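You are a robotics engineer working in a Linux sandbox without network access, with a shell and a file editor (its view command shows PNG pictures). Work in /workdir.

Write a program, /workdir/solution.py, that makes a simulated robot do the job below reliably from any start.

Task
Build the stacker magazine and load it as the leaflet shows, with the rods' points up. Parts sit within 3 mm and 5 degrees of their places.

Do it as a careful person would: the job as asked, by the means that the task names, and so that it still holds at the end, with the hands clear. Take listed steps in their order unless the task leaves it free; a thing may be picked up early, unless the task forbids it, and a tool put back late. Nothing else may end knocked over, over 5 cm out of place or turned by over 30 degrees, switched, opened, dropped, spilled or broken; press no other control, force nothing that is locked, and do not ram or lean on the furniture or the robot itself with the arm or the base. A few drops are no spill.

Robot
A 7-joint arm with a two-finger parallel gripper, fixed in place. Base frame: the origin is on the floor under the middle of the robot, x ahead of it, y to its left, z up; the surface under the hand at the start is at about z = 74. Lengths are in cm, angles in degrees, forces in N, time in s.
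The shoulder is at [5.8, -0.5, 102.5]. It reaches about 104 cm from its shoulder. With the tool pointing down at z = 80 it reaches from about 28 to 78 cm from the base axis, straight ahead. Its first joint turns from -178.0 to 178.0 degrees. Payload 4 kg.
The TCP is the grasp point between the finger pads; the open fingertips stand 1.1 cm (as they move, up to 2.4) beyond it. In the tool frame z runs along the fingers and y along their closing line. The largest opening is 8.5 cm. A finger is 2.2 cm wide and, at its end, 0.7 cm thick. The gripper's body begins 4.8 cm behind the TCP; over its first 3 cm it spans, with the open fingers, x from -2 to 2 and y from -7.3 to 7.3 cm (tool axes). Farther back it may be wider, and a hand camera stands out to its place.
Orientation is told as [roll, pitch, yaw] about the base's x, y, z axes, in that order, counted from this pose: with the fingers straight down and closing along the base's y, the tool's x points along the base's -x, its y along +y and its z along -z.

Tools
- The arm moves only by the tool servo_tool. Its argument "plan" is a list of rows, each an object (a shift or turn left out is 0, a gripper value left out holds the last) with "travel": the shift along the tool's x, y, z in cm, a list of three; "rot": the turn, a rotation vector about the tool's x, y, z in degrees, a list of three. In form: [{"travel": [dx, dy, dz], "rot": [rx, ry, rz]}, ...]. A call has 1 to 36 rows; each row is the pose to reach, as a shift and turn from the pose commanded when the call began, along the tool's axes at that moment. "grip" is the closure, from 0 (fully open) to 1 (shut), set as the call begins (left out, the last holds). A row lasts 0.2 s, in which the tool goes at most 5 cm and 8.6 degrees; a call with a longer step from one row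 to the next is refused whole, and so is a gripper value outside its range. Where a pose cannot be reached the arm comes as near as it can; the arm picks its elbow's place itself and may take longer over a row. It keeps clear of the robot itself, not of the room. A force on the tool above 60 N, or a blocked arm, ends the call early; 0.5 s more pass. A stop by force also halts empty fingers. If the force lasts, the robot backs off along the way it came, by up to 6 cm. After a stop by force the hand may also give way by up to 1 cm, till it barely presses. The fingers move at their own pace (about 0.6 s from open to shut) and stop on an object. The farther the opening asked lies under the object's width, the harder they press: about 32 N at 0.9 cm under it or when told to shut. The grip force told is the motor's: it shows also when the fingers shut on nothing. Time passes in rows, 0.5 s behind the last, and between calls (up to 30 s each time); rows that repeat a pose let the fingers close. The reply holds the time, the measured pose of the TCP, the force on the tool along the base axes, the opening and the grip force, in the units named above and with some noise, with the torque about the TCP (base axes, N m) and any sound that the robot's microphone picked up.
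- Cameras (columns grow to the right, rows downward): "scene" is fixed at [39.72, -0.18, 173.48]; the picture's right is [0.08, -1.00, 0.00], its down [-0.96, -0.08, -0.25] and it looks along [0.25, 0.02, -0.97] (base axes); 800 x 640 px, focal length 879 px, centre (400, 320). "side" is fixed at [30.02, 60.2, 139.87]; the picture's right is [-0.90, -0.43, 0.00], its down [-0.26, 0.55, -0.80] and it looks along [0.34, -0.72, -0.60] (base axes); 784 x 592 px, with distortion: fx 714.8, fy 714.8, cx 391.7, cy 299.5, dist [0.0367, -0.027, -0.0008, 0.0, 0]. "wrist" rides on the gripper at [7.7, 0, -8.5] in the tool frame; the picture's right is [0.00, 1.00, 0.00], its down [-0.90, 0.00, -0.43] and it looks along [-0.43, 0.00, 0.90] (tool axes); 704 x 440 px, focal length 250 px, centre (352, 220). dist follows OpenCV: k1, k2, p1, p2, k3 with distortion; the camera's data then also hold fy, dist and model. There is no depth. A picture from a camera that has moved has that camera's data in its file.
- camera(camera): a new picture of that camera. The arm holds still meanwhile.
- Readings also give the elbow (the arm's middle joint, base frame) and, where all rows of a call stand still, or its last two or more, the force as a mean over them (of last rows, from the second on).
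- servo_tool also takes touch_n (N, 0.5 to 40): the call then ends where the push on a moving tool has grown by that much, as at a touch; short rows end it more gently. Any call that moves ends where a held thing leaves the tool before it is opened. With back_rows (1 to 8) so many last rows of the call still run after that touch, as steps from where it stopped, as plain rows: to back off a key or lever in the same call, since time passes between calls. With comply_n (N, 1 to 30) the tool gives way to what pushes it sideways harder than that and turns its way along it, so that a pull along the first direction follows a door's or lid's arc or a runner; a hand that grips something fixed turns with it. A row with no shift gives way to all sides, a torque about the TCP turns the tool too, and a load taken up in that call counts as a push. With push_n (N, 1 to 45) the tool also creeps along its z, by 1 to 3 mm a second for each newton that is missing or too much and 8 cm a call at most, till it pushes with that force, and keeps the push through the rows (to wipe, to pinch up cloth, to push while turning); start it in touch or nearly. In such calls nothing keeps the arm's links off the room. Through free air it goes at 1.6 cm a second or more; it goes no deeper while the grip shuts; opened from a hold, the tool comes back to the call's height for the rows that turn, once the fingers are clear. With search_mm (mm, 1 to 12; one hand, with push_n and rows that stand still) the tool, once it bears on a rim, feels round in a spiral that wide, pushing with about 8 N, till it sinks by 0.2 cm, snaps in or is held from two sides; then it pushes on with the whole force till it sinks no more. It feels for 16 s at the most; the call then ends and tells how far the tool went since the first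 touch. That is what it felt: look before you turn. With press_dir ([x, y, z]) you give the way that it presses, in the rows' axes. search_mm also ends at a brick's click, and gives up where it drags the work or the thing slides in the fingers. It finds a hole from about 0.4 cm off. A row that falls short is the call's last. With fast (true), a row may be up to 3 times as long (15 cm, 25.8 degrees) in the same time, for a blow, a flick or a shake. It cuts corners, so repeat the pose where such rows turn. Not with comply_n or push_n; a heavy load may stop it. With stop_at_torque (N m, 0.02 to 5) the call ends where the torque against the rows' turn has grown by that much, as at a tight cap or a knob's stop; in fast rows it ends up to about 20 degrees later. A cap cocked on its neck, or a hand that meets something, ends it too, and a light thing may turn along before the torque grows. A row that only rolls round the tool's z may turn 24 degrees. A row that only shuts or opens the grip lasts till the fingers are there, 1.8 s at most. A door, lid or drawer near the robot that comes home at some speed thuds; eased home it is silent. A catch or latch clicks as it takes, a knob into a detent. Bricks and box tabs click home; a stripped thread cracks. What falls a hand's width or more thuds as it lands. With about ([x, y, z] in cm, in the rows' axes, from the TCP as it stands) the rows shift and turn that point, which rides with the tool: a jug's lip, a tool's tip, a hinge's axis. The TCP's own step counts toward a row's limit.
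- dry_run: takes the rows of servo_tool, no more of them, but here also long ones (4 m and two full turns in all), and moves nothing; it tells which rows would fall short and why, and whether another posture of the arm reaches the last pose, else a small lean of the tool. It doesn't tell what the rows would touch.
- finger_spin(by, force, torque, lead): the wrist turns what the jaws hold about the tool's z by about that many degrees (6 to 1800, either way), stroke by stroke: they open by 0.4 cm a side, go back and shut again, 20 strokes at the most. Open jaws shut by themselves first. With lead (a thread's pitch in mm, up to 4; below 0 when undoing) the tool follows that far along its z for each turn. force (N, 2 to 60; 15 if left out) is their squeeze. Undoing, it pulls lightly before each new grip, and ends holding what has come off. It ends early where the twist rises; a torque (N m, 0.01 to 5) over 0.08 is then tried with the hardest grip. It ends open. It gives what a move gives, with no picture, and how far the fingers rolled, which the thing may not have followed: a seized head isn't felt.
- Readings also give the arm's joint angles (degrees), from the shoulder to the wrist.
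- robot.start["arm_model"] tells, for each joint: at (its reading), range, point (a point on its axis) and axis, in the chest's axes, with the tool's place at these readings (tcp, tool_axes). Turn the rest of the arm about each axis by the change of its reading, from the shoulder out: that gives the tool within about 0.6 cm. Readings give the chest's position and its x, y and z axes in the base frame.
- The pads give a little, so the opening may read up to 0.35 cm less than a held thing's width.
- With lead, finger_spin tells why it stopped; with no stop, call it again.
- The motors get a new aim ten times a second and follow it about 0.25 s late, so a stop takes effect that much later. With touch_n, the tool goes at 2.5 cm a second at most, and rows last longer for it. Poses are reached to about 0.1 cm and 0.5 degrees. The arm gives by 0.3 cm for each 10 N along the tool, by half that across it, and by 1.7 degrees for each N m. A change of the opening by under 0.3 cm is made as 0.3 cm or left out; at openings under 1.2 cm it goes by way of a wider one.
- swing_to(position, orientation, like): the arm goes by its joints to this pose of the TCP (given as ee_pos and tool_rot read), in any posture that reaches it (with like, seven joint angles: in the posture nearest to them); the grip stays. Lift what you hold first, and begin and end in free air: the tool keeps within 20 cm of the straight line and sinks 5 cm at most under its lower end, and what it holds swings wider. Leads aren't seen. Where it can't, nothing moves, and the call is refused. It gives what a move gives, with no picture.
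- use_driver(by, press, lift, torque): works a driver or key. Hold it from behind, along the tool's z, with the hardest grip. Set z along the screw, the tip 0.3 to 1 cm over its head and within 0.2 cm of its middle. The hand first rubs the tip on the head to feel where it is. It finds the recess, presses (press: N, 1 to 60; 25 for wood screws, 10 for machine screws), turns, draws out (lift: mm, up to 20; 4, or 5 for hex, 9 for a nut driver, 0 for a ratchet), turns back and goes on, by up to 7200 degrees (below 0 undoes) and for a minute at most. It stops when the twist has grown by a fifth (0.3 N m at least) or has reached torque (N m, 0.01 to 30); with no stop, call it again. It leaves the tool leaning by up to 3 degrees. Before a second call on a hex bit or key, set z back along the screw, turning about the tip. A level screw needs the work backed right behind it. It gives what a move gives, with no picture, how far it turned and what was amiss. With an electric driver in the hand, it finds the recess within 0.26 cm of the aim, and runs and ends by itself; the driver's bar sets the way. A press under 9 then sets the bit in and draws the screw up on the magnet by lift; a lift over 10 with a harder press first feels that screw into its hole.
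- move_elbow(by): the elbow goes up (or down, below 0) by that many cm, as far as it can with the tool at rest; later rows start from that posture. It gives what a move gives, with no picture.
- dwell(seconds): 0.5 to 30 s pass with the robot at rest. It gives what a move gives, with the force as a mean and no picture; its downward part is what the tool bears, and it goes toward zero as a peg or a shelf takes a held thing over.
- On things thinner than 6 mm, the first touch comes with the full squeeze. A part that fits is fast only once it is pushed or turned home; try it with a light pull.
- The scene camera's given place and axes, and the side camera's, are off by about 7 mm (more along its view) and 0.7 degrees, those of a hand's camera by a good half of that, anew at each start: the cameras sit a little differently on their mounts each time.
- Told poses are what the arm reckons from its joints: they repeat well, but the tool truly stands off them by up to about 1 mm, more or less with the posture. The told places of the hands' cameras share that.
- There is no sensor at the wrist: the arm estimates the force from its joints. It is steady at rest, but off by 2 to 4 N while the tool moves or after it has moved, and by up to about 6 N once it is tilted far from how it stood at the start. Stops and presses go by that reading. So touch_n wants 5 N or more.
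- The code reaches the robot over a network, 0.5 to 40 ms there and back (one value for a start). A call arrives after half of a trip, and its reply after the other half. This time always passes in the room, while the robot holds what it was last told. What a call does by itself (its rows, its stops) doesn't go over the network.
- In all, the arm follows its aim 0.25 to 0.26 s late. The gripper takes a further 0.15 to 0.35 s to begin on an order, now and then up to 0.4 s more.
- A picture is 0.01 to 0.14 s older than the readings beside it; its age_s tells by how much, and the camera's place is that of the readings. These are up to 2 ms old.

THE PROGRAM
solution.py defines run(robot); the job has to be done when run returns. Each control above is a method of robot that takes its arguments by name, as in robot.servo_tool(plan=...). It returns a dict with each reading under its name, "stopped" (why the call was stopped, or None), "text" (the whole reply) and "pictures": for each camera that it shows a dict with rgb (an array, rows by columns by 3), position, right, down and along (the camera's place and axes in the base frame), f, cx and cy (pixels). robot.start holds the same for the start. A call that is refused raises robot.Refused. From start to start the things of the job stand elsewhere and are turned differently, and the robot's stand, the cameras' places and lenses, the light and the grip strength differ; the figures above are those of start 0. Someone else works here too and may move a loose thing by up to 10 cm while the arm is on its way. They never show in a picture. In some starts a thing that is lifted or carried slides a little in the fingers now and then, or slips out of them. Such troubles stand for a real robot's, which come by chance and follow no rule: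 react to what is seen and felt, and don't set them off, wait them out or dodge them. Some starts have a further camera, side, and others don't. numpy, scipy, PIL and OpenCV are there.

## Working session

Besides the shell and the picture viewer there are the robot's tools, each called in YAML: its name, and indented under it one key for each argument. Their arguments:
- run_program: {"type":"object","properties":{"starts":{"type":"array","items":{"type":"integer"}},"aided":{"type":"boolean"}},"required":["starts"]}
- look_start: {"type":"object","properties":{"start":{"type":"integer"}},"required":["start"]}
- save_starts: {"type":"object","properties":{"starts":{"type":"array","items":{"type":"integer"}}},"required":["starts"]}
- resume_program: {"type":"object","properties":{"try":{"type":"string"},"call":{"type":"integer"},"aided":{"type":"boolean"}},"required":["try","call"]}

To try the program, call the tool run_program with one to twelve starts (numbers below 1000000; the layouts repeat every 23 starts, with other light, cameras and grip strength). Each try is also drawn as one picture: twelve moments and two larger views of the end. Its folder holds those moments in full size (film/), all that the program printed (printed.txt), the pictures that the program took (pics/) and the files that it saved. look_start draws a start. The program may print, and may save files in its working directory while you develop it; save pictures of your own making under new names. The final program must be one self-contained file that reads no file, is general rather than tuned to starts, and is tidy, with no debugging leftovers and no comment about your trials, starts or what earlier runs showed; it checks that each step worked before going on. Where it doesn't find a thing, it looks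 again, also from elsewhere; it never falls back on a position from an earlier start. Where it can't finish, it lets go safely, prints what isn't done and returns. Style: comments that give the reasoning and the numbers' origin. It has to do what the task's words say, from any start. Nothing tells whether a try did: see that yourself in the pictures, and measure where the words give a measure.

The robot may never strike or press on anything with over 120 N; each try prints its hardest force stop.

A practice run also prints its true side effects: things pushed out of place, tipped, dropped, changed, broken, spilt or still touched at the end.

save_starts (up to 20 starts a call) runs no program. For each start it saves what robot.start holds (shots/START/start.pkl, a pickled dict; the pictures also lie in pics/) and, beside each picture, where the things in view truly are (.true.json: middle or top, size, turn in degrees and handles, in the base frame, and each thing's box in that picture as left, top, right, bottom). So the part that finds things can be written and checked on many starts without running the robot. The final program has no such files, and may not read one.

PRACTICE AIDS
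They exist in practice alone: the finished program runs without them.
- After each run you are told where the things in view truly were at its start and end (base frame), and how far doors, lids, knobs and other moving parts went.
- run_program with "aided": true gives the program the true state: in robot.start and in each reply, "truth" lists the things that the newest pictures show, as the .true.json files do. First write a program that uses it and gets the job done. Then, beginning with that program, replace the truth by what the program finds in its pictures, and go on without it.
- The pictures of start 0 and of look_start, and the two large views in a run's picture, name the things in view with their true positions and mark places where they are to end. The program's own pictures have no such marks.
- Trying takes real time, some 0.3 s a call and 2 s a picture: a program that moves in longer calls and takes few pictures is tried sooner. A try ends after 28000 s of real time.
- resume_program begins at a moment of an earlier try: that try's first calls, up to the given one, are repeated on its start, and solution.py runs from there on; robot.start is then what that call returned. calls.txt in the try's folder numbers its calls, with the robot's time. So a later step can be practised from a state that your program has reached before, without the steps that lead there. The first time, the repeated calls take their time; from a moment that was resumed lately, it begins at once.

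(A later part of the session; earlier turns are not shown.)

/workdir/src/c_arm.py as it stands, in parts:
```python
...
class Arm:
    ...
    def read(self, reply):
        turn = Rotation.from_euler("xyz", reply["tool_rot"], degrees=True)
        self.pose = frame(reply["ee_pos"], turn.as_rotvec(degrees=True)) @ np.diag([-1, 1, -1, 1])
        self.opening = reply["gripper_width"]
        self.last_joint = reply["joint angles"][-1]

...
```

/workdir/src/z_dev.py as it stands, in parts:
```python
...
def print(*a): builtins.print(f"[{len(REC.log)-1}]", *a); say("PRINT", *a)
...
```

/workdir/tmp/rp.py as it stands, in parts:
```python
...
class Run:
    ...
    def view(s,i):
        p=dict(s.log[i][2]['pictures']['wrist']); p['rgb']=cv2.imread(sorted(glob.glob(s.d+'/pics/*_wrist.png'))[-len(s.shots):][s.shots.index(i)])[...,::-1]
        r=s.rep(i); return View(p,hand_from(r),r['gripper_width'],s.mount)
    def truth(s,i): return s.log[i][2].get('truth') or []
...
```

```bash
cd /workdir && cat src/f_job.py
```

```text
# --------------------------------------------------------------------------------------------
# The job
# --------------------------------------------------------------------------------------------

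# Three ways to see the whole table in four pictures from 35 cm: the hand's x, first y and heading.
SURVEYS = ((58, -30, -90), (55, -36, 90), (48, -22, -90))
# Views of the base from all sides tell the camera's mount from the base's place:
# shift from the base's middle, heading and pitch.
CALIBRATION = (((-1, 3), -90, 0), ((-11, 3), -90, 0), ((1, 0), 0, 20), ((-10, 0), 0, -15), ((-2, -3), 90, 0))
# A hole's chamfer takes a rod from 1 mm off, so these shifts cover 3 mm all round.
PROBES = [(0, 0)] + [(radius * np.cos(angle), radius * np.sin(angle)) for radius, places in ((0.14, 6), (0.28, 12))
                     for angle in np.linspace(0, 2 * np.pi, places, endpoint=False)]
ATTEMPTS = 10


def steps():
    """The leaflet's steps: each part with its place in the base's frame."""
    for x, y in sorted(BASE_HOLES, key=lambda hole: -hole[1]):
        yield Thing(ROD, frame((x, y, ROD.height - BASE_HOLE_DEPTH)))
    top = PLATE.height
    yield Thing(PLATE, frame((0, 0, top)))
    for shape in (SLUG, DISC, SLUG):
        top += shape.height
        for x in POCKETS:
            yield Thing(shape, frame((x, 0, top)))


class Job:
    def __init__(self, robot):
        self.arm = Arm(robot)
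        self.bench = Bench()
        self.surveys = cycle(SURVEYS)
        self.taken_at = None        # the hand's pose at the last grip

    # ---- looking round

    def look_round(self):
        """Four views of the table, each time from another side."""
        x, first, heading = next(self.surveys)
        views = []
        for y in sorted(first + 22 * np.arange(4), reverse=bool(self.arm.pose[1, 3] > 3)):
            self.arm.travel(hand_at((x, y, 100), heading))
            views.append(self.arm.look())
        return views

    def get_bearings(self):
        """Finds the base, calibrates the camera on it, and then finds the rest."""
        arm, bench = self.arm, self.bench
        for _ in SURVEYS:
            views = self.look_round()
            for guess in spot(BASE, views, TABLE_Z + BASE.height, TABLE_MIDDLE, TABLE_HALF):
                _, base, support = calibrate(arm.mount, guess, views)
                if support > 0.75:      # the leaflet's grey panels reach 0.6
                    close = []
                    for shift, heading, pitch in CALIBRATION:
                        arm.travel(within_reach(hand_at(place_of(base.pose) + (*shift, 11), heading, pitch)))
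                        close.append(arm.look())
                    # The pictures alone leave the height open by 2 mm.
                    felt = self.feel_height(place_of(base.pose))
                    if abs(felt - base.pose[2, 3]) < 0.6:
                        base.pose = at_height(base.pose, felt)
                    arm.mount, bench.base, _ = calibrate(arm.mount, base, views + close, z_slack=0.0)
                    bench.z = bench.base.pose[2, 3] - BASE.height
                    bench.take_stock(views)
                    return
        raise Unfinished("the base was not found")

    def feel_height(self, point):
        """Touches a top at about this point with the shut fingers, and tells how high it is."""
        arm = self.arm
        hand = hand_over(point) @ frame((0.6, 0, -fingertip(0.0)))      # a pitched hand touches with this corner
        arm.travel(raised(hand, 3.0))
        arm.open_to(0.0)
        if arm.lower(raised(hand, 0.7)) < 0.3:
            arm.lower(raised(hand, -0.8), step=0.15, touch=7.0)
        felt = carry(arm.pose, corners(hand_blocks(0.0)))[:, 2].min() + 0.07      # the tips give by that much
        arm.move(raised(hand, 3.0))
        return felt

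    # ---- choosing poses

    def best_seat(self, held, place, obstacles):
        """The cost and the hand's pose that put a held thing into a place."""
        hands = [seat @ inv(held.pose) for seat in seats(held.shape, place)]
        # It does no harm if the hand is stopped 3 mm short.
        costs = [awkwardness(raised(hand, 0.3), held, HANDLING[held.shape].leave, obstacles, self.bench.z)
                 for hand in hands]
        return min(costs), hands[np.argmin(costs)]

    def best_grip(self, thing, place=None):
        """The hand's pose in the thing's frame. If no grip allows to put it in its place, any that lifts it."""
        obstacles = self.bench.obstacles(but=thing)
        options = grip_options(thing, obstacles, self.bench.z)
        for cost, grip in options[:40] if place is not None else []:
            if cost < options[0][0] + 1.5 and self.best_seat(Thing(thing.shape, inv(grip)), place, obstacles)[0] < np.inf:
                return grip
        return options[0][1] if options else None

    # ---- taking

    def choose(self, shape):
        """The part to take next, if possible one that the fingers get round.

        What was dropped comes first, since it may be in the way. Then the nearest, so that the
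        way to the farther ones gets clear.
        """
        bench = self.bench
        things = [thing for thing in bench.loose if thing.shape is lying(shape)]
        if shape is ROD:
            things += sorted(map(bench.rod_in, bench.slots), key=lambda rod: norm(place_of(rod.pose) - SHOULDER))
        else:
            things.sort(key=lambda thing: (thing.pose[2, 3] < max(bench.levels(shape)) + 0.5,
                                           norm(place_of(thing.pose) - SHOULDER)))
        if not things:
            raise Mishap(f"no {shape.name} is in sight")
        return next((thing for thing in things if thing.shape is FALLEN_ROD or self.best_grip(thing) is not None), things[0])

    def sight(self, thing, views):
        """Updates the pose of the thing that is to be taken, and tells by how far that changed it."""
        bench, before = self.bench, thing.pose
        if thing.shape is ROD:
            slot = inv(bench.rack.pose) @ thing.pose
            seen = bench.refresh(bench.rack, views)
            thing.pose = bench.rack.pose @ slot
        else:
            seen = bench.refresh(thing, views)
        if not seen:
            raise Mishap(f"the {thing.shape.name} is not where it was")
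        hull = thing.shape.hull()
        return norm(carry(thing.pose, hull) - carry(before, hull), axis=1).max()

    def reach_for(self, thing, place):
        """Brings the open fingers round a part, looking at it again on the way."""
        arm, shape = self.arm, thing.shape
        for _ in range(4):
            grip = self.best_grip(thing, place)
            arm.travel(hand_over(place_of(thing.pose)) if grip is None else thing.pose @ grip)
            views = [arm.look()]
            if self.sight(thing, views) > 0.8:
                continue
            if grip is None:
                if shape is not ROD and self.best_grip(thing) is None:
                    self.nudge(thing)
                continue
            if shape is ROD:        # the hand is only just above its point already
                break
            if arm.lower(raised(thing.pose @ grip, HANDLING[shape].depths[0] + 1.8)) > 0.5:
                raise Mishap("something is in the hand's way")
            views.append(arm.look())
            if self.sight(thing, views[1:]) < 0.8 and self.sight(thing, views) < 0.8:
                break
        else:
            raise Mishap(f"the {shape.name} is not seen well or can't be reached")
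        hand = thing.pose @ grip
        arm.move(at_height(hand, arm.aim[2, 3]))
        if arm.lower(hand) > 0.3:
            raise Mishap(f"the fingers don't get round the {shape.name}")

    def nudge(self, thing):
        """Drags a part with the fingertips, just as far as there is room to grip it."""
        arm, bench = self.arm, self.bench
        obstacles = bench.obstacles(but=thing)
        for shifts in drags(thing.shape):
            stages = [Thing(thing.shape, thing.pose @ shift) for shift in shifts]
            overlaps = [overlap(stage, obstacles) for stage in stages]
            if (overlaps[-1] or max(overlaps) > 1.5 * overlaps[0]
                    or not bench.is_over_table(carry(stages[-1].pose, thing.shape.hull()))
                    or not grip_options(stages[-1], obstacles, bench.z)):
                continue
            for press in presses(thing.shape):
                if all(awkwardness(stage.pose @ press, None, 0.0, obstacles, bench.z) < np.inf for stage in stages):
                    arm.travel(thing.pose @ press)
                    arm.open_to(0.0)
                    arm.lower(raised(thing.pose @ press, 1.0))
                    arm.lower(raised(thing.pose @ press, -0.5), step=0.15, touch=6.0)
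                    # The pads grip far better than the table: 6 N are enough for the heaviest part.
                    arm.follow(at_height(stages[-1].pose @ press, arm.aim[2, 3]), 0.4, push_n=6.0)
                    arm.aim, thing.pose = arm.pose, stages[-1].pose
                    arm.rise()
                    arm.open_to(HANDLING[thing.shape].take)
                    return

    def examine(self, rod):
        """Finds how a fallen rod lies from both its sides, and where its point is from straight above."""
        arm, bench = self.arm, self.bench
        obstacles = bench.obstacles(but=rod)
        for _ in range(3):
            before, views = rod.pose, []
            for aside in (-6, 6, 0):
                eye = carry(before, (0, aside, 0))
                lookout = lifted(hand_over(carry(frame(eye, outwards(eye) * UP), (-arm.mount[0, 3], 0, 0))))
                if clearance(lookout, arm.opening, obstacles) > 0.5:
                    arm.travel(lookout)
                    views.append(arm.look())
            found = bench.search(FALLEN_ROD, views, place_of(before), 10, dropped=True) if views else []
            if not found:
                break
            nearest = min(found, key=lambda new: apart(new.pose, before))
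            rod.pose = recognise([settled(nearest, obstacles, bench.z), nearest], views)[0].pose
            if apart(rod.pose, before) < 2.5:
                blunt = bluntness(rod, views[-1])
                rod.pose = rod.pose @ frame(turn=180 * UP * (blunt < 0))
                if abs(blunt) > 0.08 and bench.lies_free(rod) and self.can_stand_up(rod.pose, obstacles):
                    rod.shape = LAID_OUT_ROD
                return
        raise Mishap("the fallen rod is not seen well")

    def can_stand_up(self, pose, obstacles):
        return bool(grip_options(Thing(LAID_OUT_ROD, pose), obstacles, self.bench.z))

    def reach_for_fallen(self, rod):
        """Brings the open fingers round a lying rod, down to what it lies on."""
        arm = self.arm
        self.examine(rod)
        if self.best_grip(rod) is None or overlap(rod, self.bench.obstacles(but=rod)):
            self.nudge(rod)
            self.examine(rod)
        grip = self.best_grip(rod)
        if grip is None:
            raise Mishap("there is no room for the fingers round the fallen rod")
        hand = rod.pose @ grip
        arm.travel(hand)
        arm.lower(raised(hand, 1.5))
        if rod.shape is LAID_OUT_ROD:
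            arm.lower(hand, step=0.25)
        elif arm.lower(raised(hand, -0.6), step=0.15, touch=6.0) > 0.05:
            arm.move(raised(arm.aim, 0.15))
        rod.pose = arm.aim @ inv(grip)

    def take(self, part):
        arm, bench = self.arm, self.bench
        thing = self.choose(part.shape)
        arm.rise()
        arm.open_to(HANDLING[thing.shape].take)
        if thing.shape is FALLEN_ROD:
            self.reach_for_fallen(thing)
        else:
            self.reach_for(thing, bench.in_place(part).pose)
        self.taken_at = arm.aim
        arm.open_to(0.0)
        bench.slots = [slot for slot in bench.slots if not np.allclose(bench.rod_in(slot).pose, thing.pose)]
        bench.loose = [other for other in bench.loose if other is not thing]
        if abs(arm.opening - thing.shape.width) > 0.4:      # the pads give by up to 0.35 cm
            raise Mishap(f"the fingers did not shut on the {thing.shape.name}")
        arm.held = Thing(thing.shape, inv(arm.pose) @ thing.pose)
        if thing.shape is LAID_OUT_ROD:
            arm.held = Thing(ROD, inv(arm.aim) @ thing.pose @ ROD_IN_BAR)
        arm.held.pose[1, 3] = 0     # the pads have centred it
        arm.move(raised(arm.aim, 3.0), step=1.0)

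    # ---- putting

    def check_hold(self, view):
        """Updates a flat part's pose in the hand, in case that it has slid. A rod is left to the touch."""
        held = self.arm.held
        if held.shape is not ROD:
            found, support = recognise([Thing(held.shape, view.hand @ held.pose)], [view])
            if support > SEEN:
                held.pose = inv(view.hand) @ found.pose

    def line_up(self, hand):
        """Looks at the held thing and at the base, from above the seat or as near as both show."""
        arm, bench = self.arm, self.bench
        # A slug or a disc hides the base's one end, so the other has to be in the picture.
        # The plate hides all that is under it.
        middle = place_of(bench.base.pose) + 3 * hand[:3, 0]
        shifts = [(-11, 0, 0), (-6, 0, 22), (-14, 8, 22)]
        lookouts = [within_reach(lifted(placed(hand, middle + shift), arm.held)) for shift in shifts]
        if arm.held.shape is not PLATE:
            lookouts.insert(0, hand if arm.held.shape is ROD else placed(hand, middle))
        for lookout in lookouts:
            arm.travel(lookout)
            view = arm.look()
            self.check_hold(view)
            view.hide(carry(view.hand @ arm.held.pose, arm.held.shape.hull()))
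            bench.hide_fitted(view, bench.base.pose[2, 3])
            if bench.refresh(bench.base, [view]):
                return
        raise Mishap("the base is not where it was")

    def put(self, part):
        """Puts the held thing into its place. Tells False if it had to be set aside instead."""
        arm, bench = self.arm, self.bench

        def seat():
            return self.best_seat(arm.held, bench.base.pose @ part.pose, bench.obstacles())

        for _ in range(3):
            cost, hand = (np.inf, None) if arm.held.shape is FALLEN_ROD else seat()
            if cost < np.inf:
                self.line_up(hand)
                cost, hand = seat()
            if cost == np.inf:
                self.set_aside()
                return False
            arm.travel(hand)
            if self.insert(hand):
                arm.open_to(HANDLING[part.shape].leave)
                arm.rise()
                return True
        raise Mishap(f"the {part.shape.name} does not go in")

    def insert(self, hand):
        """Lowers the held thing to its seat. A rod that bears on a top probes round for its hole."""
        arm = self.arm
        is_rod = arm.held.shape is ROD
        if is_rod and arm.lower(raised(hand, RACK_HOLE_DEPTH + 0.3)) > 0.5:
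            return False
        for shift in PROBES if is_rod else PROBES[:1]:
            goal = frame((*shift, -0.2)) @ hand
            if any(shift):
                arm.move(raised(arm.aim, 0.4))
                arm.move(at_height(goal, arm.aim[2, 3]))
            # A touch on a chamfer or on a rod's point passes; so go on as long as the thing sinks.
            before, gap = np.inf, arm.lower(goal, step=0.25)
            while 0.55 < gap < before - 0.15:
                before, gap = gap, arm.lower(goal, step=0.2)
            # On the base's top a rod stops 2 cm short; one that has slid down in the fingers, less.
            if gap <= (1.3 if is_rod else 0.55):
                return True
        return False

    def set_aside(self):
        """Puts the held thing down where it is easy to take: a rod in its block, the rest on the table.

        If there is no such place, it goes back to where it was taken.
        """
        arm, bench, held = self.arm, self.bench, self.arm.held
        obstacles = bench.obstacles()
        if held.shape is ROD:
            places = [bench.rod_in(slot).pose for slot in RACK_HOLES if slot not in bench.slots]
        else:
            places = sorted(bench.free_places(held.shape), key=lambda place: apart(place, arm.aim))
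        for place in places:
            cost, hand = self.best_seat(held, place, obstacles)
            if cost < np.inf and (held.shape is not FALLEN_ROD or self.can_stand_up(hand @ held.pose, obstacles)):
                break
        else:
            hand = self.taken_at
        arm.travel(hand)
        if held.shape is ROD:
            in_block = inv(bench.rack.pose) @ hand
            bench.refresh(bench.rack, [arm.look()])
            hand = bench.rack.pose @ in_block
            arm.travel(hand)
            self.insert(hand)
            bench.slots += [slot for slot in RACK_HOLES if apart(bench.rod_in(slot).pose, hand @ held.pose) < 1]
        else:
            arm.lower(raised(hand, 1.0))
            arm.lower(raised(hand, -0.5), step=0.2, touch=6.0)
            bench.loose.append(Thing(held.shape, hand @ held.pose))
        arm.open_to(HANDLING[held.shape].leave)
        arm.rise()

    def is_seated(self, part):
        """Feels for a rod's point, which mirrors too much to be seen for sure; looks for the other parts."""
        arm, bench = self.arm, self.bench
        place = bench.in_place(part).pose
        if part.shape is ROD:
            return abs(self.feel_height(place_of(place)) - place[2, 3]) < 0.5
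        for lookout in (arm.aim, *(hand_over(place_of(place) + 9 * UP, heading) for heading in (-90, 90))):
            arm.travel(lookout)
            view = arm.look()
            bench.hide_fitted(view, place[2, 3])
            found, support = fit(Thing(part.shape, place), [view], (0.3, 0.3, 0.5, 0, 0, 0), 0.25)
            if support > 0.45 and norm(place_of(found.pose) - place_of(place)) < 0.5:
                return True
        return False

    # ---- the steps

    def add(self, part):
        """Fetches a part and fits it; after a mishap it looks round and tries again."""
        arm, bench = self.arm, self.bench
        for _ in range(ATTEMPTS):
            try:
                self.take(part)
                if not self.put(part):
                    continue
                if self.is_seated(part):
                    return
                raise Mishap(f"the {part.shape.name} is not found in its place")
            except Mishap as mishap:
                print(f"{mishap}; looking again")
            self.let_go()
            bench.take_stock(self.look_round())
            if self.is_seated(part):        # it may have fallen into its place
                return
            for _ in SURVEYS[1:]:           # else it has to be found, as it may be in the way
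                if bench.missing(part.shape) > 0:
                    bench.take_stock(self.look_round())
        raise Unfinished(f"a {part.shape.name} could not be fitted")

    def let_go(self):
        arm = self.arm
        if arm.held:
            with suppress(Mishap):      # it may slip out on the way
                self.set_aside()
        if arm.is_shut:
            arm.open_to(min(arm.opening + 1.5, FULL_OPENING))

    def withdraw(self):
        self.let_go()
        self.arm.rise()
        self.arm.travel(within_reach(at_height(self.arm.aim, 100)))


def run(robot):
    job = Job(robot)
    to_do = list(steps())
    try:
        job.get_bearings()
        while to_do:
            job.add(to_do[0])
            job.bench.note_fitted(to_do.pop(0))
        print("The magazine is built and loaded.")
    except (Unfinished, Mishap, robot.Refused) as why:
        print(f"Stopped: {why}. Not fitted: {', '.join(part.shape.name for part in to_do)}.")
    job.withdraw()
```

```bash
cd /workdir && cat src/z_dev.py tmp/exp_rods.py tmp/sub.py tmp/rp.py tmp/c.py tmp/sum.py; ls runs | tail -20
```

```text
# ---- development wrapper
import pickle, time, traceback
np.set_printoptions(suppress=True, precision=2, linewidth=170)
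class Rec:
    def __init__(s, robot):
        s.r = robot; s.start = robot.start; s.Refused = robot.Refused; s.t = 0; s.truth = []
        s.log = [("start", {}, s.strip(robot.start))]
    def strip(s, rep):
        d = {k: v for k, v in rep.items() if k != "pictures"}
        d["pictures"] = {c: {k: v for k, v in p.items() if k != "rgb"} for c, p in (rep.get("pictures") or {}).items()}
        return d
    def __getattr__(s, n):
        def f(**kw):
            rep = getattr(s.r, n)(**kw); s.log.append((n, kw, s.strip(rep))); s.t = rep.get("t", s.t)
            if rep.get("truth") is not None and n == "camera": s.truth = rep["truth"]
            if rep.get("stopped") and "as much as was asked" not in rep["stopped"]: say("STOP", rep["stopped"][:170])
            return rep
        return f
REC = None
import builtins
OUT = open("log.txt", "w")
def say(*a): builtins.print(f"[{len(REC.log)-1:3d} {REC.t:4.0f}]" if REC else "", *a, file=OUT, flush=True)
def print(*a): builtins.print(f"[{len(REC.log)-1}]", *a); say("PRINT", *a)
def show(x):
    if isinstance(x, Thing): return f"{x.shape.name}@{show(x.pose)}"
    if isinstance(x, np.ndarray) and x.shape == (4, 4): return f"{place_of(x)}h{heading_of(x):.0f}l{lean_of(x):.1f}"
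    if isinstance(x, (tuple, list)): return "(" + ", ".join(map(show, x)) + ")"
    if isinstance(x, (float, np.floating)): return f"{x:.2f}"
    if isinstance(x, (View, Job, Arm, Bench)): return "."
    if isinstance(x, Shape): return x.name
    if isinstance(x, np.ndarray) and x.size > 9: return "."
    return str(x)
def trace(owner, name, post=None, args=True):
    old = getattr(owner, name, None) if owner else globals().get(name)
    if old is None: return
    def new(*a, **k):
        r = old(*a, **k)
        say(name, " ".join(s for s in map(show, a) if s.strip("(., )")) if args else "", "->", show(r), post(*a) if post else "")
        return r
    setattr(owner, name, new) if owner else globals().__setitem__(name, new)
_rec = recognise
def recognise(g, v, *a):
    r = _rec(g, v, *a); global LAST; LAST = r[1]; return r
def true_near(name, p):
    c = [t for t in REC.truth if t["name"].endswith(name.split()[-1])]
    if not c: return ""
    t = min(c, key=lambda t: norm(np.array(t["centre"]) - p))
    return f"TRUE {t['centre']} y{t['yaw']} t{t['tilt']}"
def held_truth(job, *a):
    h = job.arm.held; p = job.arm.pose @ h.pose @ frame((0, 0, -h.shape.height / 2))
    return f"held {show(h.pose)} mid {place_of(p)} " + true_near(h.shape.name, place_of(p))
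DROPS = {}; LAST_STEP = 99
_servo = Arm.servo
def servo(arm, poses, **o):
    """Practice only: lets a carried part go, to rehearse the recovery."""
    h = arm.held
    if h and not o and DROPS.get(h.shape.name) and len(poses) > 4 and apart(poses[-1], arm.aim) > 5:
        if DROPS[h.shape.name].pop(0):
            n = int(RNG.uniform(0.0, 0.75) * (len(poses) - 2))
            if n: _servo(arm, poses[:n])
            say("INJ", h.shape.name, place_of(arm.aim))
            arm.held = None; _servo(arm, poses[n:], grip=1 - (h.shape.width + 1) / 8.5); arm.held = h
            return _servo(arm, poses[-1:], grip=1)
    return _servo(arm, poses, **o)
Arm.servo = servo
_steps = steps
def steps(): return list(_steps())[:LAST_STEP]
def plan_drops(rng): return {}
trace(None, "calibrate", args=False)
trace(Job, "feel_height")
trace(Job, "get_bearings", lambda j: np.save("mount.npy", j.arm.mount))
trace(Bench, "take_stock", lambda b, v: str(len(b.slots)) + " slots " + str([b.missing(s) for s in STOCK]) + show([t for t in b.loose if t.shape is FALLEN_ROD or t.pose[2, 3] > 76.3]), args=False)
trace(Bench, "refresh", lambda b, t, v: f"sup {LAST:.2f} " + true_near(t.shape.name, place_of(t.pose)))
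trace(Job, "choose", args=False)
trace(None, "bluntness", args=False)
trace(Job, "examine", lambda j, r: true_near("rod", place_of(r.pose)))
trace(Job, "take", lambda j, p: f"w{j.arm.opening}", args=False)
trace(Job, "check_hold", held_truth)
trace(Job, "is_seated")
trace(Job, "set_aside"); trace(Job, "nudge")
trace(Job, "insert", lambda j, h: show(j.arm.pose))
_run = run
def run(robot):
    global REC, RNG, DROPS
    RNG = np.random.default_rng(int(np.asarray(robot.start["pictures"]["wrist"]["rgb"], int).sum())); DROPS = plan_drops(RNG)
    REC = Rec(robot); t0 = time.process_time()
    try: _run(REC)
    except Exception: print(traceback.format_exc())
    finally:
        pickle.dump(REC.log, open("calls.pkl", "wb")); say("cpu", time.process_time() - t0)

LAST_STEP = 6
def plan_drops(rng):
    d = [0] * 8
    for k in rng.choice(8, 2, replace=False): d[k] = 1
    return {"rod": d}
ATTEMPTS = 6
def sub(p,a,b):
    p='/workdir/src/'+p if '/' not in p else p
    s=open(p).read(); assert s.count(a)==1,(p,a,s.count(a)); open(p,'w').write(s.replace(a,b))
exec(open('/workdir/tmp/off.py').read())
import os
class Run:
    def __init__(s,name,cal=True):
        s.d='/workdir/runs/'+name; s.log=pickle.load(open(s.d+'/calls.pkl','rb')); s.shots=[i for i,l in enumerate(s.log) if l[0]=='camera']
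        st=s.log[0][2]; s.mount=told_mount({'pictures':st['pictures'],'rep':st})
        if os.path.exists(s.d+'/mount.npy'): s.mount=np.load(s.d+'/mount.npy')
        elif cal:
            V=[s.view(i) for i in s.shots[:9]]; g=spot(BASE,V[:4],76.6,TABLE_MIDDLE,TABLE_HALF)[0]; s.mount,s.base,r=calibrate(s.mount,g,V); np.save(s.d+'/mount.npy',s.mount)
    def rep(s,i):
        while 'ee_pos' not in s.log[i][2]: i-=1
        return s.log[i][2]
    def view(s,i):
        p=dict(s.log[i][2]['pictures']['wrist']); p['rgb']=cv2.imread(sorted(glob.glob(s.d+'/pics/*_wrist.png'))[-len(s.shots):][s.shots.index(i)])[...,::-1]
        r=s.rep(i); return View(p,hand_from(r),r['gripper_width'],s.mount)
    def truth(s,i): return s.log[i][2].get('truth') or []
def P(t): return f"{place_of(t.pose)} h{heading_of(t.pose):.1f} l{lean_of(t.pose):.1f}"
import sys,pickle,numpy as np
np.set_printoptions(suppress=True,precision=2,linewidth=170)
L=pickle.load(open('/workdir/runs/'+sys.argv[1]+'/calls.pkl','rb'))
for i in range(int(sys.argv[2]),int(sys.argv[3])+1):
    n,kw,r=L[i]
    k={a:b for a,b in kw.items() if a!='plan'}
    if n=='camera': print(i,'camera'); continue
    p=kw.get('plan')
    print(i,n,k,(len(p),np.round(p[-1]['travel'],2),np.round(p[-1]['rot'],1)) if p else '', '->',r['t'],r['ee_pos'],r['tool_rot'],'F',r['contact_force'],'w',r['gripper_width'],r['gripper_force'],(r['stopped'] or '')[:90])
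    if len(sys.argv)>4: print('    ',r['text'][:900].replace('\n',' | '))
import sys,re,glob,pickle,numpy as np
def vec(s): return np.array([float(x) for x in s.replace(',',' ').split()])
for d in sorted(glob.glob('/workdir/runs/'+sys.argv[1]+'*')):
    L=pickle.load(open(d+'/calls.pkl','rb')); out=[]; last=0
    for l in open(d+'/log.txt'):
        m=re.match(r'\[ *(\d+) +\d+\] (.*)',l)
        if not m: continue
        i,t=int(m[1]),m[2]
        m=re.match(r'check_hold +-> (None).*mid \[(.*?)\] TRUE \[(.*?)\] y\S+ t(\d+)',t)
        if m:
            e=vec(m[2])-vec(m[3])
            if np.linalg.norm(e[:2])>.25 or abs(e[2])>.3 or int(m[4])>2: out.append(f"[{i}] hold sup{m[1]} err{np.round(e,2)} tilt{m[4]}")
        m=re.match(r'refresh (.*?)@\[(.*?)\].*-> (\w+) sup (\S+)(?: TRUE \[(.*?)\])?',t)
        if m and (m[3]=='False' or m[5] and np.linalg.norm((vec(m[2])-vec(m[5]))[:2])>.35): out.append(f"[{i}] {t[:110]}")
        if t.startswith('insert'):
            if i-last>4 or 'False' in t: out.append(f"[{i}] insert calls {i-last} {'False' in t and 'FAILED' or ''}")
        if re.match('STOP|PRINT|set_aside|INJ|blunt|examine|nudge',t) or 'is_seated' in t and 'False' in t: out.append(f"[{i}] {t[:130]}")
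        if t.startswith('cpu'): out.append(t[:8])
        last=i
    F=max(np.linalg.norm(r.get('contact_force',0)) for _,_,r in L)
    print(d.split('/')[-1],f"maxF {F:.0f}",'; '.join(out))
012_start228
013_start10
013_start15
013_start210
013_start213
013_start215
013_start227
014_start2
014_start5
015_start13
015_start15
015_start16
015_start2
015_start20
015_start9
016_start0
017_start15
017_start2
017_start20
017_start9
```

```bash
cd /workdir && cut -c1-190 runs/017_start15/log.txt | sed -n 1,200p
```

```text
[  9   14] calibrate  -> ([ 7.66  0.15 -8.31]h89l25.5, base@[69.45  5.15 76.62]h-90l0.0, 1.00) 
[ 24   42] feel_height [69.45  5.15 76.62] -> 76.58 
[ 24   42] calibrate  -> ([ 7.75 -0.09 -8.28]h89l25.6, base@[69.54  5.11 76.58]h-90l0.0, 1.00) 
[ 24   42] take_stock  -> None 6 slots [0, 0, 0, 0]()
[ 24   42] get_bearings  -> None None
[ 24   42] choose  -> rod@[54.57 25.25 83.18]h-63l0.0 
[ 28   53] refresh rod block@[56.67 26.39 76.98]h-63l0.0 -> True sup 0.86 TRUE [56.7, 26.3, 75.5] y-63.0 t0
[ 32   60] take  -> None w1.2
[ 35   64] check_hold  -> None held [-0.02  0.   -1.34]h135l0.3 mid [71.34 10.31 88.73] TRUE [71.3, 10.2, 88.7] y-114.0 t0
[ 35   64] refresh base@[69.55  5.12 76.58]h-90l0.0 -> True sup 1.00 TRUE [69.5, 5.0, 75.3] y-90.0 t0
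[ 38   72] insert [71.36 10.33 82.05]h15l0.3 -> True [71.37 10.34 82.12]h15l0.1
[ 45   82] feel_height [71.33 10.33 83.38] -> 83.39 
[ 45   82] is_seated rod@[-5.2  1.8  6.8]h0l0.0 -> True 
[ 45   82] choose  -> rod@[56.64 21.21 83.18]h-63l0.0 
[ 48   87] refresh rod block@[56.68 26.38 76.98]h-63l0.0 -> True sup 0.84 TRUE [56.7, 26.3, 75.5] y-63.0 t0
[ 52   94] take  -> None w1.2
[ 55   97] check_hold  -> None held [ 0.02  0.   -1.28]h90l0.2 mid [71.37  5.09 88.76] TRUE [71.3, 5.0, 88.8] y-45.0 t0
[ 55   97] refresh base@[69.55  5.12 76.58]h-90l0.0 -> True sup 1.00 TRUE [69.5, 5.0, 75.3] y-90.0 t0
[ 58  105] insert [71.34  5.12 82.1 ]h45l0.2 -> True [71.33  5.09 82.07]h45l0.4
[ 65  116] feel_height [71.35  5.13 83.38] -> 83.38 
[ 65  116] is_seated rod@[0.  1.8 6.8]h0l0.0 -> True 
[ 65  116] choose  -> rod@[52.44 29.37 83.18]h-63l0.0 
[ 68  120] refresh rod block@[56.68 26.39 76.98]h-63l0.0 -> True sup 0.91 TRUE [56.7, 26.3, 75.5] y-63.0 t0
[ 72  126] take  -> None w1.2
[ 75  131] check_hold  -> None held [ 0.01  0.   -1.34]h90l0.2 mid [71.37 -0.13 88.77] TRUE [71.3, -0.1, 88.8] y-135.0 t0
[ 75  131] refresh base@[69.55  5.09 76.58]h-90l0.0 -> True sup 1.00 TRUE [69.5, 5.0, 75.3] y-90.0 t0
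[ 78  139] insert [71.35 -0.1  82.04]h-45l0.2 -> True [71.35 -0.09 82.03]h-45l0.1
[ 85  150] feel_height [71.36 -0.11 83.38] -> 83.36 
[ 85  150] is_seated rod@[5.2 1.8 6.8]h0l0.0 -> True 
[ 85  150] choose  -> rod@[58.81 27.49 83.18]h-63l0.0 
[ 88  155] refresh rod block@[56.67 26.35 76.98]h-63l0.0 -> True sup 1.00 TRUE [56.7, 26.3, 75.5] y-63.0 t0
[ 92  161] take  -> None w1.2
[ 95  166] check_hold  -> None held [-0.   0.  -1.3]h150l0.1 mid [67.73 10.34 88.79] TRUE [67.7, 10.3, 88.8] y-135.0 t0
[ 95  166] refresh base@[69.54  5.1  76.58]h-90l0.0 -> True sup 1.00 TRUE [69.5, 5.0, 75.3] y-90.0 t0
[ 98  174] insert [67.74 10.3  82.09]h15l0.1 -> True [67.76 10.28 82.11]h15l0.1
[105  184] feel_height [67.73 10.3  83.38] -> 83.36 
[105  184] is_seated rod@[-5.2 -1.8  6.8]h0l0.0 -> True 
[105  184] choose  -> rod@[60.91 23.36 83.18]h-63l0.0 
[108  188] refresh rod block@[56.65 26.36 76.98]h-63l0.0 -> True sup 0.88 TRUE [56.7, 26.3, 75.5] y-63.0 t0
[112  194] take  -> None w1.2
[114  196] INJ rod [62.26 19.71 91.82]
[116  199] PRINT the rod slipped out of the fingers; looking again
[125  210] take_stock  -> None 1 slots [0, 0, 0, 0](fallen rod@[59.02  7.59 75.84]h-28l0.0)
[130  249] feel_height [67.76  5.16 83.38] -> 82.59 
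[130  249] is_seated rod@[ 0.  -1.8  6.8]h0l0.0 -> False 
[130  249] choose  -> fallen rod@[59.02  7.59 75.84]h-28l0.0 
[137  256] bluntness  -> -0.25 
[137  256] examine fallen rod@[59.01  7.42 75.18]h153l0.0 -> None TRUE [58.9, 7.3, 74.6] y-117.0 t90
[143  275] take  -> None w1.16
[149  288] set_aside  -> None 
[149  288] choose  -> fallen rod@[59.01  7.41 74.69]h153l0.1 
[156  294] bluntness  -> -0.29 
[156  294] examine fallen rod@[58.95  7.23 75.18]h154l0.0 -> None TRUE [58.8, 7.1, 74.6] y-117.0 t90
[162  314] take  -> None w1.16
[168  327] set_aside  -> None 
[168  327] choose  -> fallen rod@[58.94  7.24 74.7 ]h154l0.0 
[175  332] bluntness  -> -0.23 
[175  332] examine fallen rod@[58.99  7.3  75.18]h154l0.0 -> None TRUE [58.8, 7.2, 74.6] y-116.0 t90
[181  353] take  -> None w1.16
[187  366] set_aside  -> None 
[187  366] choose  -> fallen rod@[58.97  7.3  74.71]h154l0.1 
[194  371] bluntness  -> -0.29 
[194  371] examine fallen rod@[59.07  7.46 75.18]h155l0.0 -> None TRUE [58.9, 7.3, 74.6] y-116.0 t90
[200  392] take  -> None w1.16
[206  405] set_aside  -> None 
[206  405] choose  -> fallen rod@[62.   38.   75.18]h120l0.0 
[213  412] bluntness  -> -0.26 
[213  412] examine laid-out rod@[62.06 38.12 75.18]h120l0.0 -> None TRUE [62.0, 38.1, 74.6] y-150.0 t90
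[218  432] take  -> None w1.16
[224  445] check_hold  -> None held [-2.28  0.    0.32]h0l40.0 mid [67.68  5.08 88.77] TRUE [67.7, 5.1, 88.7] y-108.0 t0
[224  445] refresh base@[69.55  5.05 76.58]h-90l0.0 -> True sup 0.83 TRUE [69.5, 5.0, 75.3] y-90.0 t0
[227  453] insert [66.78  3.35 82.16]h-120l40.0 -> True [66.81  3.39 82.21]h-120l40.1
[234  467] feel_height [67.75  5.05 83.38] -> 83.37 
[234  467] is_seated rod@[ 0.  -1.8  6.8]h0l0.0 -> True 
[234  467] choose  -> rod@[56.73 31.6  83.18]h-63l0.0 
[237  471] refresh rod block@[56.66 26.35 76.98]h-63l0.0 -> True sup 1.00 TRUE [56.7, 26.3, 75.5] y-63.0 t0
[241  478] take  -> None w1.2
[244  482] check_hold  -> None held [-0.01  0.   -1.34]h90l0.3 mid [67.67 -0.22 88.79] TRUE [67.6, -0.2, 86.4] y-84.0 t0
[244  482] refresh base@[69.56  5.09 76.58]h-90l0.0 -> True sup 1.00 TRUE [69.5, 5.0, 75.3] y-90.0 t0
[320  585] insert [67.78 -0.11 82.04]h0l0.3 -> False [67.99 -0.18 85.12]h0l0.3
[323  588] check_hold  -> None held [-0.01  0.   -1.34]h90l0.3 mid [67.74 -0.15 88.77] TRUE [67.6, -0.1, 86.5] y-80.0 t2
[323  588] refresh base@[69.45  5.09 76.58]h-91l0.0 -> True sup 1.00 TRUE [69.4, 5.0, 75.3] y-91.0 t0
[399  692] insert [67.61 -0.09 82.04]h-0l0.3 -> False [67.71 -0.18 84.79]h-1l0.3
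[402  694] check_hold  -> None held [-0.01  0.   -1.34]h90l0.3 mid [67.53 -0.11 88.85] TRUE [67.4, -0.1, 86.7] y-80.0 t3
[402  694] refresh base@[69.32  5.11 76.58]h-91l0.0 -> True sup 1.00 TRUE [69.3, 5.0, 75.3] y-91.0 t0
[404  700] insert [67.43 -0.05 82.04]h-1l0.3 -> False [67.48 -0.03 85.97]h-1l0.1
[404  700] PRINT the rod does not go in; looking again
[405  701] INJ rod [67.42 -0.04 91.76]
[416  716] take_stock  -> None 0 slots [0, 0, 0, 0](fallen rod@[56.47  7.11 75.18]h-85l0.0)
[421  755] feel_height [67.43 -0.07 83.38] -> 82.63 
[421  755] is_seated rod@[ 5.2 -1.8  6.8]h0l0.0 -> False 
[421  755] choose  -> fallen rod@[56.47  7.11 75.18]h-85l0.0 
[428  762] bluntness  -> 0.22 
[428  762] examine fallen rod@[56.41  7.03 75.18]h-85l0.0 -> None TRUE [56.4, 7.1, 74.6] y5.0 t90
[434  784] take  -> None w1.16
[440  797] set_aside  -> None 
[440  797] choose  -> fallen rod@[68.   26.   75.18]h-60l0.0 
[447  805] bluntness  -> 0.19 
[447  805] examine laid-out rod@[67.82 25.92 75.18]h-61l0.0 -> None TRUE [67.7, 25.9, 74.6] y30.0 t90
[452  824] take  -> None w1.2
[456  831] check_hold  -> None held [-2.28  0.    0.32]h0l40.0 mid [67.43 -0.04 88.81] TRUE [67.4, 0.0, 88.9] y-20.0 t1
[456  831] refresh base@[69.36  5.11 76.58]h-91l0.0 -> True sup 1.00 TRUE [69.3, 5.0, 75.3] y-91.0 t0
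[459  838] insert [66.92 -1.93 82.16]h-106l40.0 -> True [66.96 -1.93 82.13]h-106l40.1
[466  852] feel_height [67.46 -0.05 83.38] -> 83.38 
[466  852] is_seated rod@[ 5.2 -1.8  6.8]h0l0.0 -> True 
[466  852] PRINT The magazine is built and loaded.
[468  855] cpu 148.091951071
```

```bash
cd /workdir && cut -c1-190 runs/017_start9/log.txt | tail -40; ls runs/017_start9 runs/017_start9/pics | head -40
```

```text
[254  633] feel_height [57.71  9.96 83.36] -> 83.36 
[254  633] is_seated rod@[ 0.  -1.8  6.8]h0l0.0 -> True 
[254  633] PRINT no rod is in sight; looking again
[263  643] take_stock  -> None 0 slots [1, 0, 0, 0]()
[268  683] feel_height [57.7   4.82 83.36] -> 82.62 
[268  683] is_seated rod@[ 5.2 -1.8  6.8]h0l0.0 -> False 
[276  692] take_stock  -> None 0 slots [1, 0, 0, 0]()
[285  735] take_stock  -> None 0 slots [1, 0, 0, 0]()
[285  735] PRINT no rod is in sight; looking again
[295  778] take_stock  -> None 0 slots [1, 0, 0, 0]()
[300  818] feel_height [57.68  4.75 83.36] -> 82.63 
[300  818] is_seated rod@[ 5.2 -1.8  6.8]h0l0.0 -> False 
[308  827] take_stock  -> None 0 slots [1, 0, 0, 0]()
[317  869] take_stock  -> None 0 slots [1, 0, 0, 0]()
[317  869] PRINT no rod is in sight; looking again
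[327  913] take_stock  -> None 0 slots [1, 0, 0, 0]()
[332  953] feel_height [57.67  4.76 83.36] -> 82.60 
[332  953] is_seated rod@[ 5.2 -1.8  6.8]h0l0.0 -> False 
[340  962] take_stock  -> None 0 slots [1, 0, 0, 0]()
[349 1004] take_stock  -> None 0 slots [1, 0, 0, 0]()
[349 1004] PRINT no rod is in sight; looking again
[359 1047] take_stock  -> None 0 slots [1, 0, 0, 0]()
[364 1087] feel_height [57.7   4.78 83.36] -> 82.62 
[364 1087] is_seated rod@[ 5.2 -1.8  6.8]h0l0.0 -> False 
[372 1097] take_stock  -> None 0 slots [1, 0, 0, 0]()
[381 1139] take_stock  -> None 0 slots [1, 0, 0, 0]()
[381 1139] PRINT no rod is in sight; looking again
[391 1182] take_stock  -> None 0 slots [1, 0, 0, 0]()
[396 1222] feel_height [57.69  4.77 83.36] -> 82.61 
[396 1222] is_seated rod@[ 5.2 -1.8  6.8]h0l0.0 -> False 
[404 1231] take_stock  -> None 0 slots [1, 0, 0, 0]()
[413 1273] take_stock  -> None 0 slots [1, 0, 0, 0]()
[413 1273] PRINT no rod is in sight; looking again
[423 1316] take_stock  -> None 0 slots [1, 0, 0, 0]()
[428 1356] feel_height [57.72  4.8  83.36] -> 82.61 
[428 1356] is_seated rod@[ 5.2 -1.8  6.8]h0l0.0 -> False 
[436 1365] take_stock  -> None 0 slots [1, 0, -1, 0](slug@[ 36.08 -29.51  77.23]h-5l36.3)
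[445 1407] take_stock  -> None 0 slots [0, 0, 0, 0](fallen rod@[90.12 41.96 75.16]h-179l0.0)
[445 1407] PRINT Stopped: a rod could not be fitted. Not fitted: rod.
[447 1440] cpu 930.7264894269999
runs/017_start9:
calls.pkl
calls.txt
film
film.png
log.txt
mount.npy
pics
printed.txt
solution.py

runs/017_start9/pics:
000_scene.json
000_scene.png
000_side.json
000_side.png
000_wrist.json
000_wrist.png
002_wrist.json
002_wrist.png
005_wrist.json
005_wrist.png
007_wrist.json
007_wrist.png
009_wrist.json
009_wrist.png
012_wrist.json
012_wrist.png
014_wrist.json
014_wrist.png
017_wrist.json
017_wrist.png
019_wrist.json
019_wrist.png
022_wrist.json
022_wrist.png
034_wrist.json
034_wrist.png
043_wrist.json
043_wrist.png
```

```bash
cd /workdir && python tmp/c.py 017_start15 237 262 | cut -c1-230; python tmp/c.py 017_start15 400 407 | cut -c1-230; python - <<'E'
exec(open('/workdir/tmp/rp.py').read())
r=Run('017_start15')
for i in (237,244,323,402):
    print(i,[ (t['centre'],t['tilt']) for t in r.truth(i) if t['name'].endswith('rod')])
ims=[r.view(i).rgb for i in (95,244,323,402)]
im=np.vstack([np.hstack(ims[:2]),np.hstack(ims[2:])]).astype(np.uint8)
cv2.imwrite('/workdir/tmp/v.png',im[...,::-1])
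E
```

```text
237 camera
238 servo_tool {} (3, array([-0.08,  0.02, -0.  ]), array([-0. , -0. ,  0.1])) -> 472.3 [56.73, 31.54, 87.02] [-0.1, 0.2, -152.7] F [1.4, 0.8, -1.4] w 2.6 0.1 
239 servo_tool {'touch_n': 8.0} (11, array([-0.01, -0.  ,  5.11]), array([-0., -0.,  0.])) -> 475.0 [56.73, 31.51, 81.87] [-0.1, 0.2, -152.7] F [1.4, 0.6, -0.5] w 2.6 0.1 
240 servo_tool {'grip': 1.0} (1, array([ 0., -0.,  0.]), array([ 0.,  0., -0.])) -> 476.1 [56.72, 31.49, 81.84] [-0.1, -0.3, -152.7] F [1.2, 0.5, -0.2] w 1.2 23.6 
241 servo_tool {} (5, array([ 0., -0., -3.]), array([ 0.,  0., -0.])) -> 477.6 [56.73, 31.53, 84.86] [-0.1, -0.3, -152.7] F [0.2, 0.5, -2.0] w 1.2 24.4 
242 servo_tool {} (5, array([-0.01, -0.  , -6.88]), array([ 0., -0., -0.])) -> 479.3 [56.73, 31.48, 91.78] [-0.1, -0.3, -152.7] F [0.4, 1.0, -1.1] w 1.2 24.1 
243 servo_tool {} (10, array([-4.66, 33.22, -0.01]), array([ 0.2, -0.1, 27. ])) -> 481.8 [67.66, -0.22, 91.75] [-0.1, -0.1, -179.8] F [0.8, 0.8, -1.1] w 1.2 23.7 
244 camera
245 servo_tool {} (3, array([ 0.04, -0.06, -0.  ]), array([-0. , -0.1, -0. ])) -> 483.1 [67.74, -0.12, 91.72] [-0.1, -0.2, -179.8] F [0.5, 0.5, -0.8] w 1.2 23.7 
246 servo_tool {'touch_n': 8.0} (15, array([0.04, 0.01, 7.01]), array([-0., -0., -0.])) -> 486.6 [67.73, -0.12, 84.73] [-0.1, -0.2, -179.8] F [0.3, 0.1, -1.5] w 1.2 23.6 
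247 servo_tool {'touch_n': 8.0} (12, array([0.02, 0.01, 2.9 ]), array([-0., -0.,  0.])) -> 488.3 [67.79, -0.1, 84.41] [-0.1, -0.1, -179.8] F [0.9, 0.2, -1.1] w 1.2 24.0 stopped in row 5: the force on the tool changed by as much as
248 servo_tool {'touch_n': 8.0} (13, array([0.01, 0.  , 2.57]), array([ 0., -0., -0.])) -> 489.8 [67.77, -0.09, 84.4] [-0.1, -0.1, -179.8] F [0.9, 0.4, -0.4] w 1.2 23.5 stopped in row 5: the force on the tool changed by as much as
249 servo_tool {} (3, array([-0. , -0. , -0.4]), array([ 0., -0., -0.])) -> 490.9 [67.69, -0.11, 84.78] [-0.1, -0.2, -179.8] F [-0.2, -0.1, -2.4] w 1.2 23.0 
250 servo_tool {} (3, array([ 0.16,  0.  , -0.  ]), array([-0., -0., -0.])) -> 492.0 [67.84, -0.16, 84.73] [-0.2, -0.2, -179.8] F [-0.4, 0.2, -1.9] w 1.2 23.3 
251 servo_tool {'touch_n': 8.0} (12, array([ 0.03, -0.01,  2.94]), array([-0., -0., -0.])) -> 493.6 [67.85, -0.13, 84.43] [-0.1, -0.1, -179.8] F [0.1, -0.8, -0.7] w 1.2 23.6 stopped in row 5: the force on the tool changed by as mu
252 servo_tool {'touch_n': 8.0} (13, array([0.01, 0.  , 2.59]), array([ 0., -0., -0.])) -> 495.0 [67.88, -0.13, 84.43] [-0.1, -0.1, -179.8] F [-0.1, -0.7, -0.2] w 1.2 24.2 stopped in row 4: the force on the tool changed by as much
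253 servo_tool {} (3, array([-0. , -0. , -0.4]), array([ 0., -0., -0.])) -> 496.1 [67.86, -0.12, 84.78] [-0.1, -0.2, -179.8] F [-0.1, -0.3, -1.7] w 1.2 24.0 
254 servo_tool {} (3, array([-0.05, -0.12,  0.  ]), array([-0., -0., -0.])) -> 497.2 [67.83, -0.06, 84.74] [0.1, -0.1, -179.8] F [0.6, -1.4, -2.0] w 1.2 24.1 
255 servo_tool {'touch_n': 8.0} (12, array([ 0.02, -0.01,  2.96]), array([ 0. , -0.1, -0. ])) -> 498.8 [67.8, 0.0, 84.43] [0.0, -0.1, -179.8] F [1.1, -0.4, 0.1] w 1.2 23.7 stopped in row 5: the force on the tool changed by as much
256 servo_tool {'touch_n': 8.0} (13, array([0.01, 0.  , 2.59]), array([ 0., -0., -0.])) -> 500.2 [67.87, -0.02, 84.42] [0.0, -0.1, -179.8] F [1.3, -0.4, -0.1] w 1.2 23.4 stopped in row 5: the force on the tool changed by as much a
257 servo_tool {} (3, array([-0. , -0. , -0.4]), array([ 0., -0., -0.])) -> 501.4 [67.74, 0.01, 84.77] [-0.1, -0.1, -179.8] F [1.5, -0.2, -1.7] w 1.2 24.1 
258 servo_tool {} (3, array([-0.11,  0.  ,  0.  ]), array([-0. , -0.1, -0. ])) -> 502.5 [67.74, 0.01, 84.77] [-0.1, -0.1, -179.8] F [1.5, -0.2, -1.8] w 1.2 23.7 
259 servo_tool {'touch_n': 8.0} (12, array([0.01, 0.01, 2.96]), array([-0. , -0.1, -0. ])) -> 504.1 [67.77, -0.07, 84.41] [-0.1, -0.2, -179.8] F [1.0, -0.2, -1.4] w 1.2 23.5 stopped in row 5: the force on the tool changed by as mu
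260 servo_tool {'touch_n': 8.0} (13, array([0.01, 0.  , 2.57]), array([ 0., -0., -0.])) -> 505.6 [67.72, -0.03, 84.41] [0.1, 0.1, -179.8] F [1.6, -0.8, -1.4] w 1.2 24.0 stopped in row 5: the force on the tool changed by as much as
261 servo_tool {} (3, array([-0. , -0. , -0.4]), array([ 0., -0., -0.])) -> 506.7 [67.61, -0.02, 84.8] [0.0, -0.2, -179.8] F [0.3, 0.4, -1.8] w 1.2 23.6 
262 servo_tool {} (3, array([-0.05,  0.11,  0.  ]), array([ 0., -0., -0.])) -> 507.8 [67.63, -0.12, 84.82] [0.0, -0.4, -179.8] F [1.0, 0.5, -1.4] w 1.2 23.7 
400 servo_tool {} (5, array([-0.04, -0.01, -6.96]), array([ 0., -0.,  0.])) -> 693.4 [67.74, -0.22, 91.77] [0.1, -0.3, 179.5] F [2.5, -0.3, -1.8] w 1.16 24.0 
401 servo_tool {} (3, array([-0.22, -0.14,  0.  ]), array([ 0.,  0., -0.])) -> 694.5 [67.54, -0.1, 91.81] [0.0, -0.4, 179.5] F [2.0, -1.0, -1.4] w 1.16 24.2 
402 camera
403 servo_tool {} (3, array([-0.16, -0.04,  0.01]), array([0. , 0. , 0.5])) -> 695.8 [67.41, -0.02, 91.78] [0.0, -0.3, 179.5] F [2.3, 0.2, -1.3] w 1.16 23.6 
404 servo_tool {'touch_n': 8.0} (15, array([0.04, 0.02, 7.02]), array([0. , 0. , 0.1])) -> 699.5 [67.48, -0.03, 85.97] [0.0, 0.1, 179.0] F [1.8, 0.2, 0.0] w 1.16 23.9 stopped in row 15: the force on the tool changed by as much as 
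405 servo_tool {} (4, array([-0.03, -0.01, -5.79]), array([ 0., -0.,  0.])) -> 700.8 [67.37, -0.01, 91.78] [-0.2, -0.3, 179.1] F [2.0, 1.0, -0.6] w 1.16 23.6 
406 servo_tool {'grip': 0.7411764705882353} (10, array([-15.47, -29.14,   0.15]), array([ -0.2,  -0.1, -28.2])) -> 703.4 [52.37, 29.33, 91.78] [-0.2, -0.3, -152.7] F [1.4, 0.4, -1.7] w 2.2 0.1 
407 servo_tool {'grip': 1} (1, array([ 0., -0.,  0.]), array([ 0., -0., -0.])) -> 704.5 [52.37, 29.33, 91.78] [-0.2, -0.3, -152.7] F [1.6, 0.5, -1.7] w 0.0 18.9 
237 [([71.3, -0.2, 79.1], 0), ([71.3, 10.2, 79.1], 0), ([71.3, 5.0, 79.1], 0), ([56.7, 31.5, 78.9], 0), ([67.7, 10.2, 79.1], 0), ([67.7, 5.0, 79.1], 0)]
244 [([71.3, -0.2, 79.1], 0), ([71.3, 10.2, 79.1], 0), ([71.3, 5.0, 79.1], 0), ([67.6, -0.2, 86.4], 0), ([67.7, 10.2, 79.1], 0), ([67.7, 5.0, 79.1], 0)]
323 [([71.1, -0.2, 79.1], 0), ([71.2, 10.2, 79.1], 0), ([71.2, 5.0, 79.1], 0), ([67.6, -0.1, 86.5], 2), ([67.6, 10.2, 79.1], 0), ([67.6, 5.0, 79.1], 0)]
402 [([71.0, -0.2, 79.1], 0), ([71.2, 10.2, 79.1], 0), ([71.1, 5.0, 79.1], 0), ([67.4, -0.1, 86.7], 3), ([67.6, 10.3, 79.1], 0), ([67.5, 5.1, 79.1], 0)]
```

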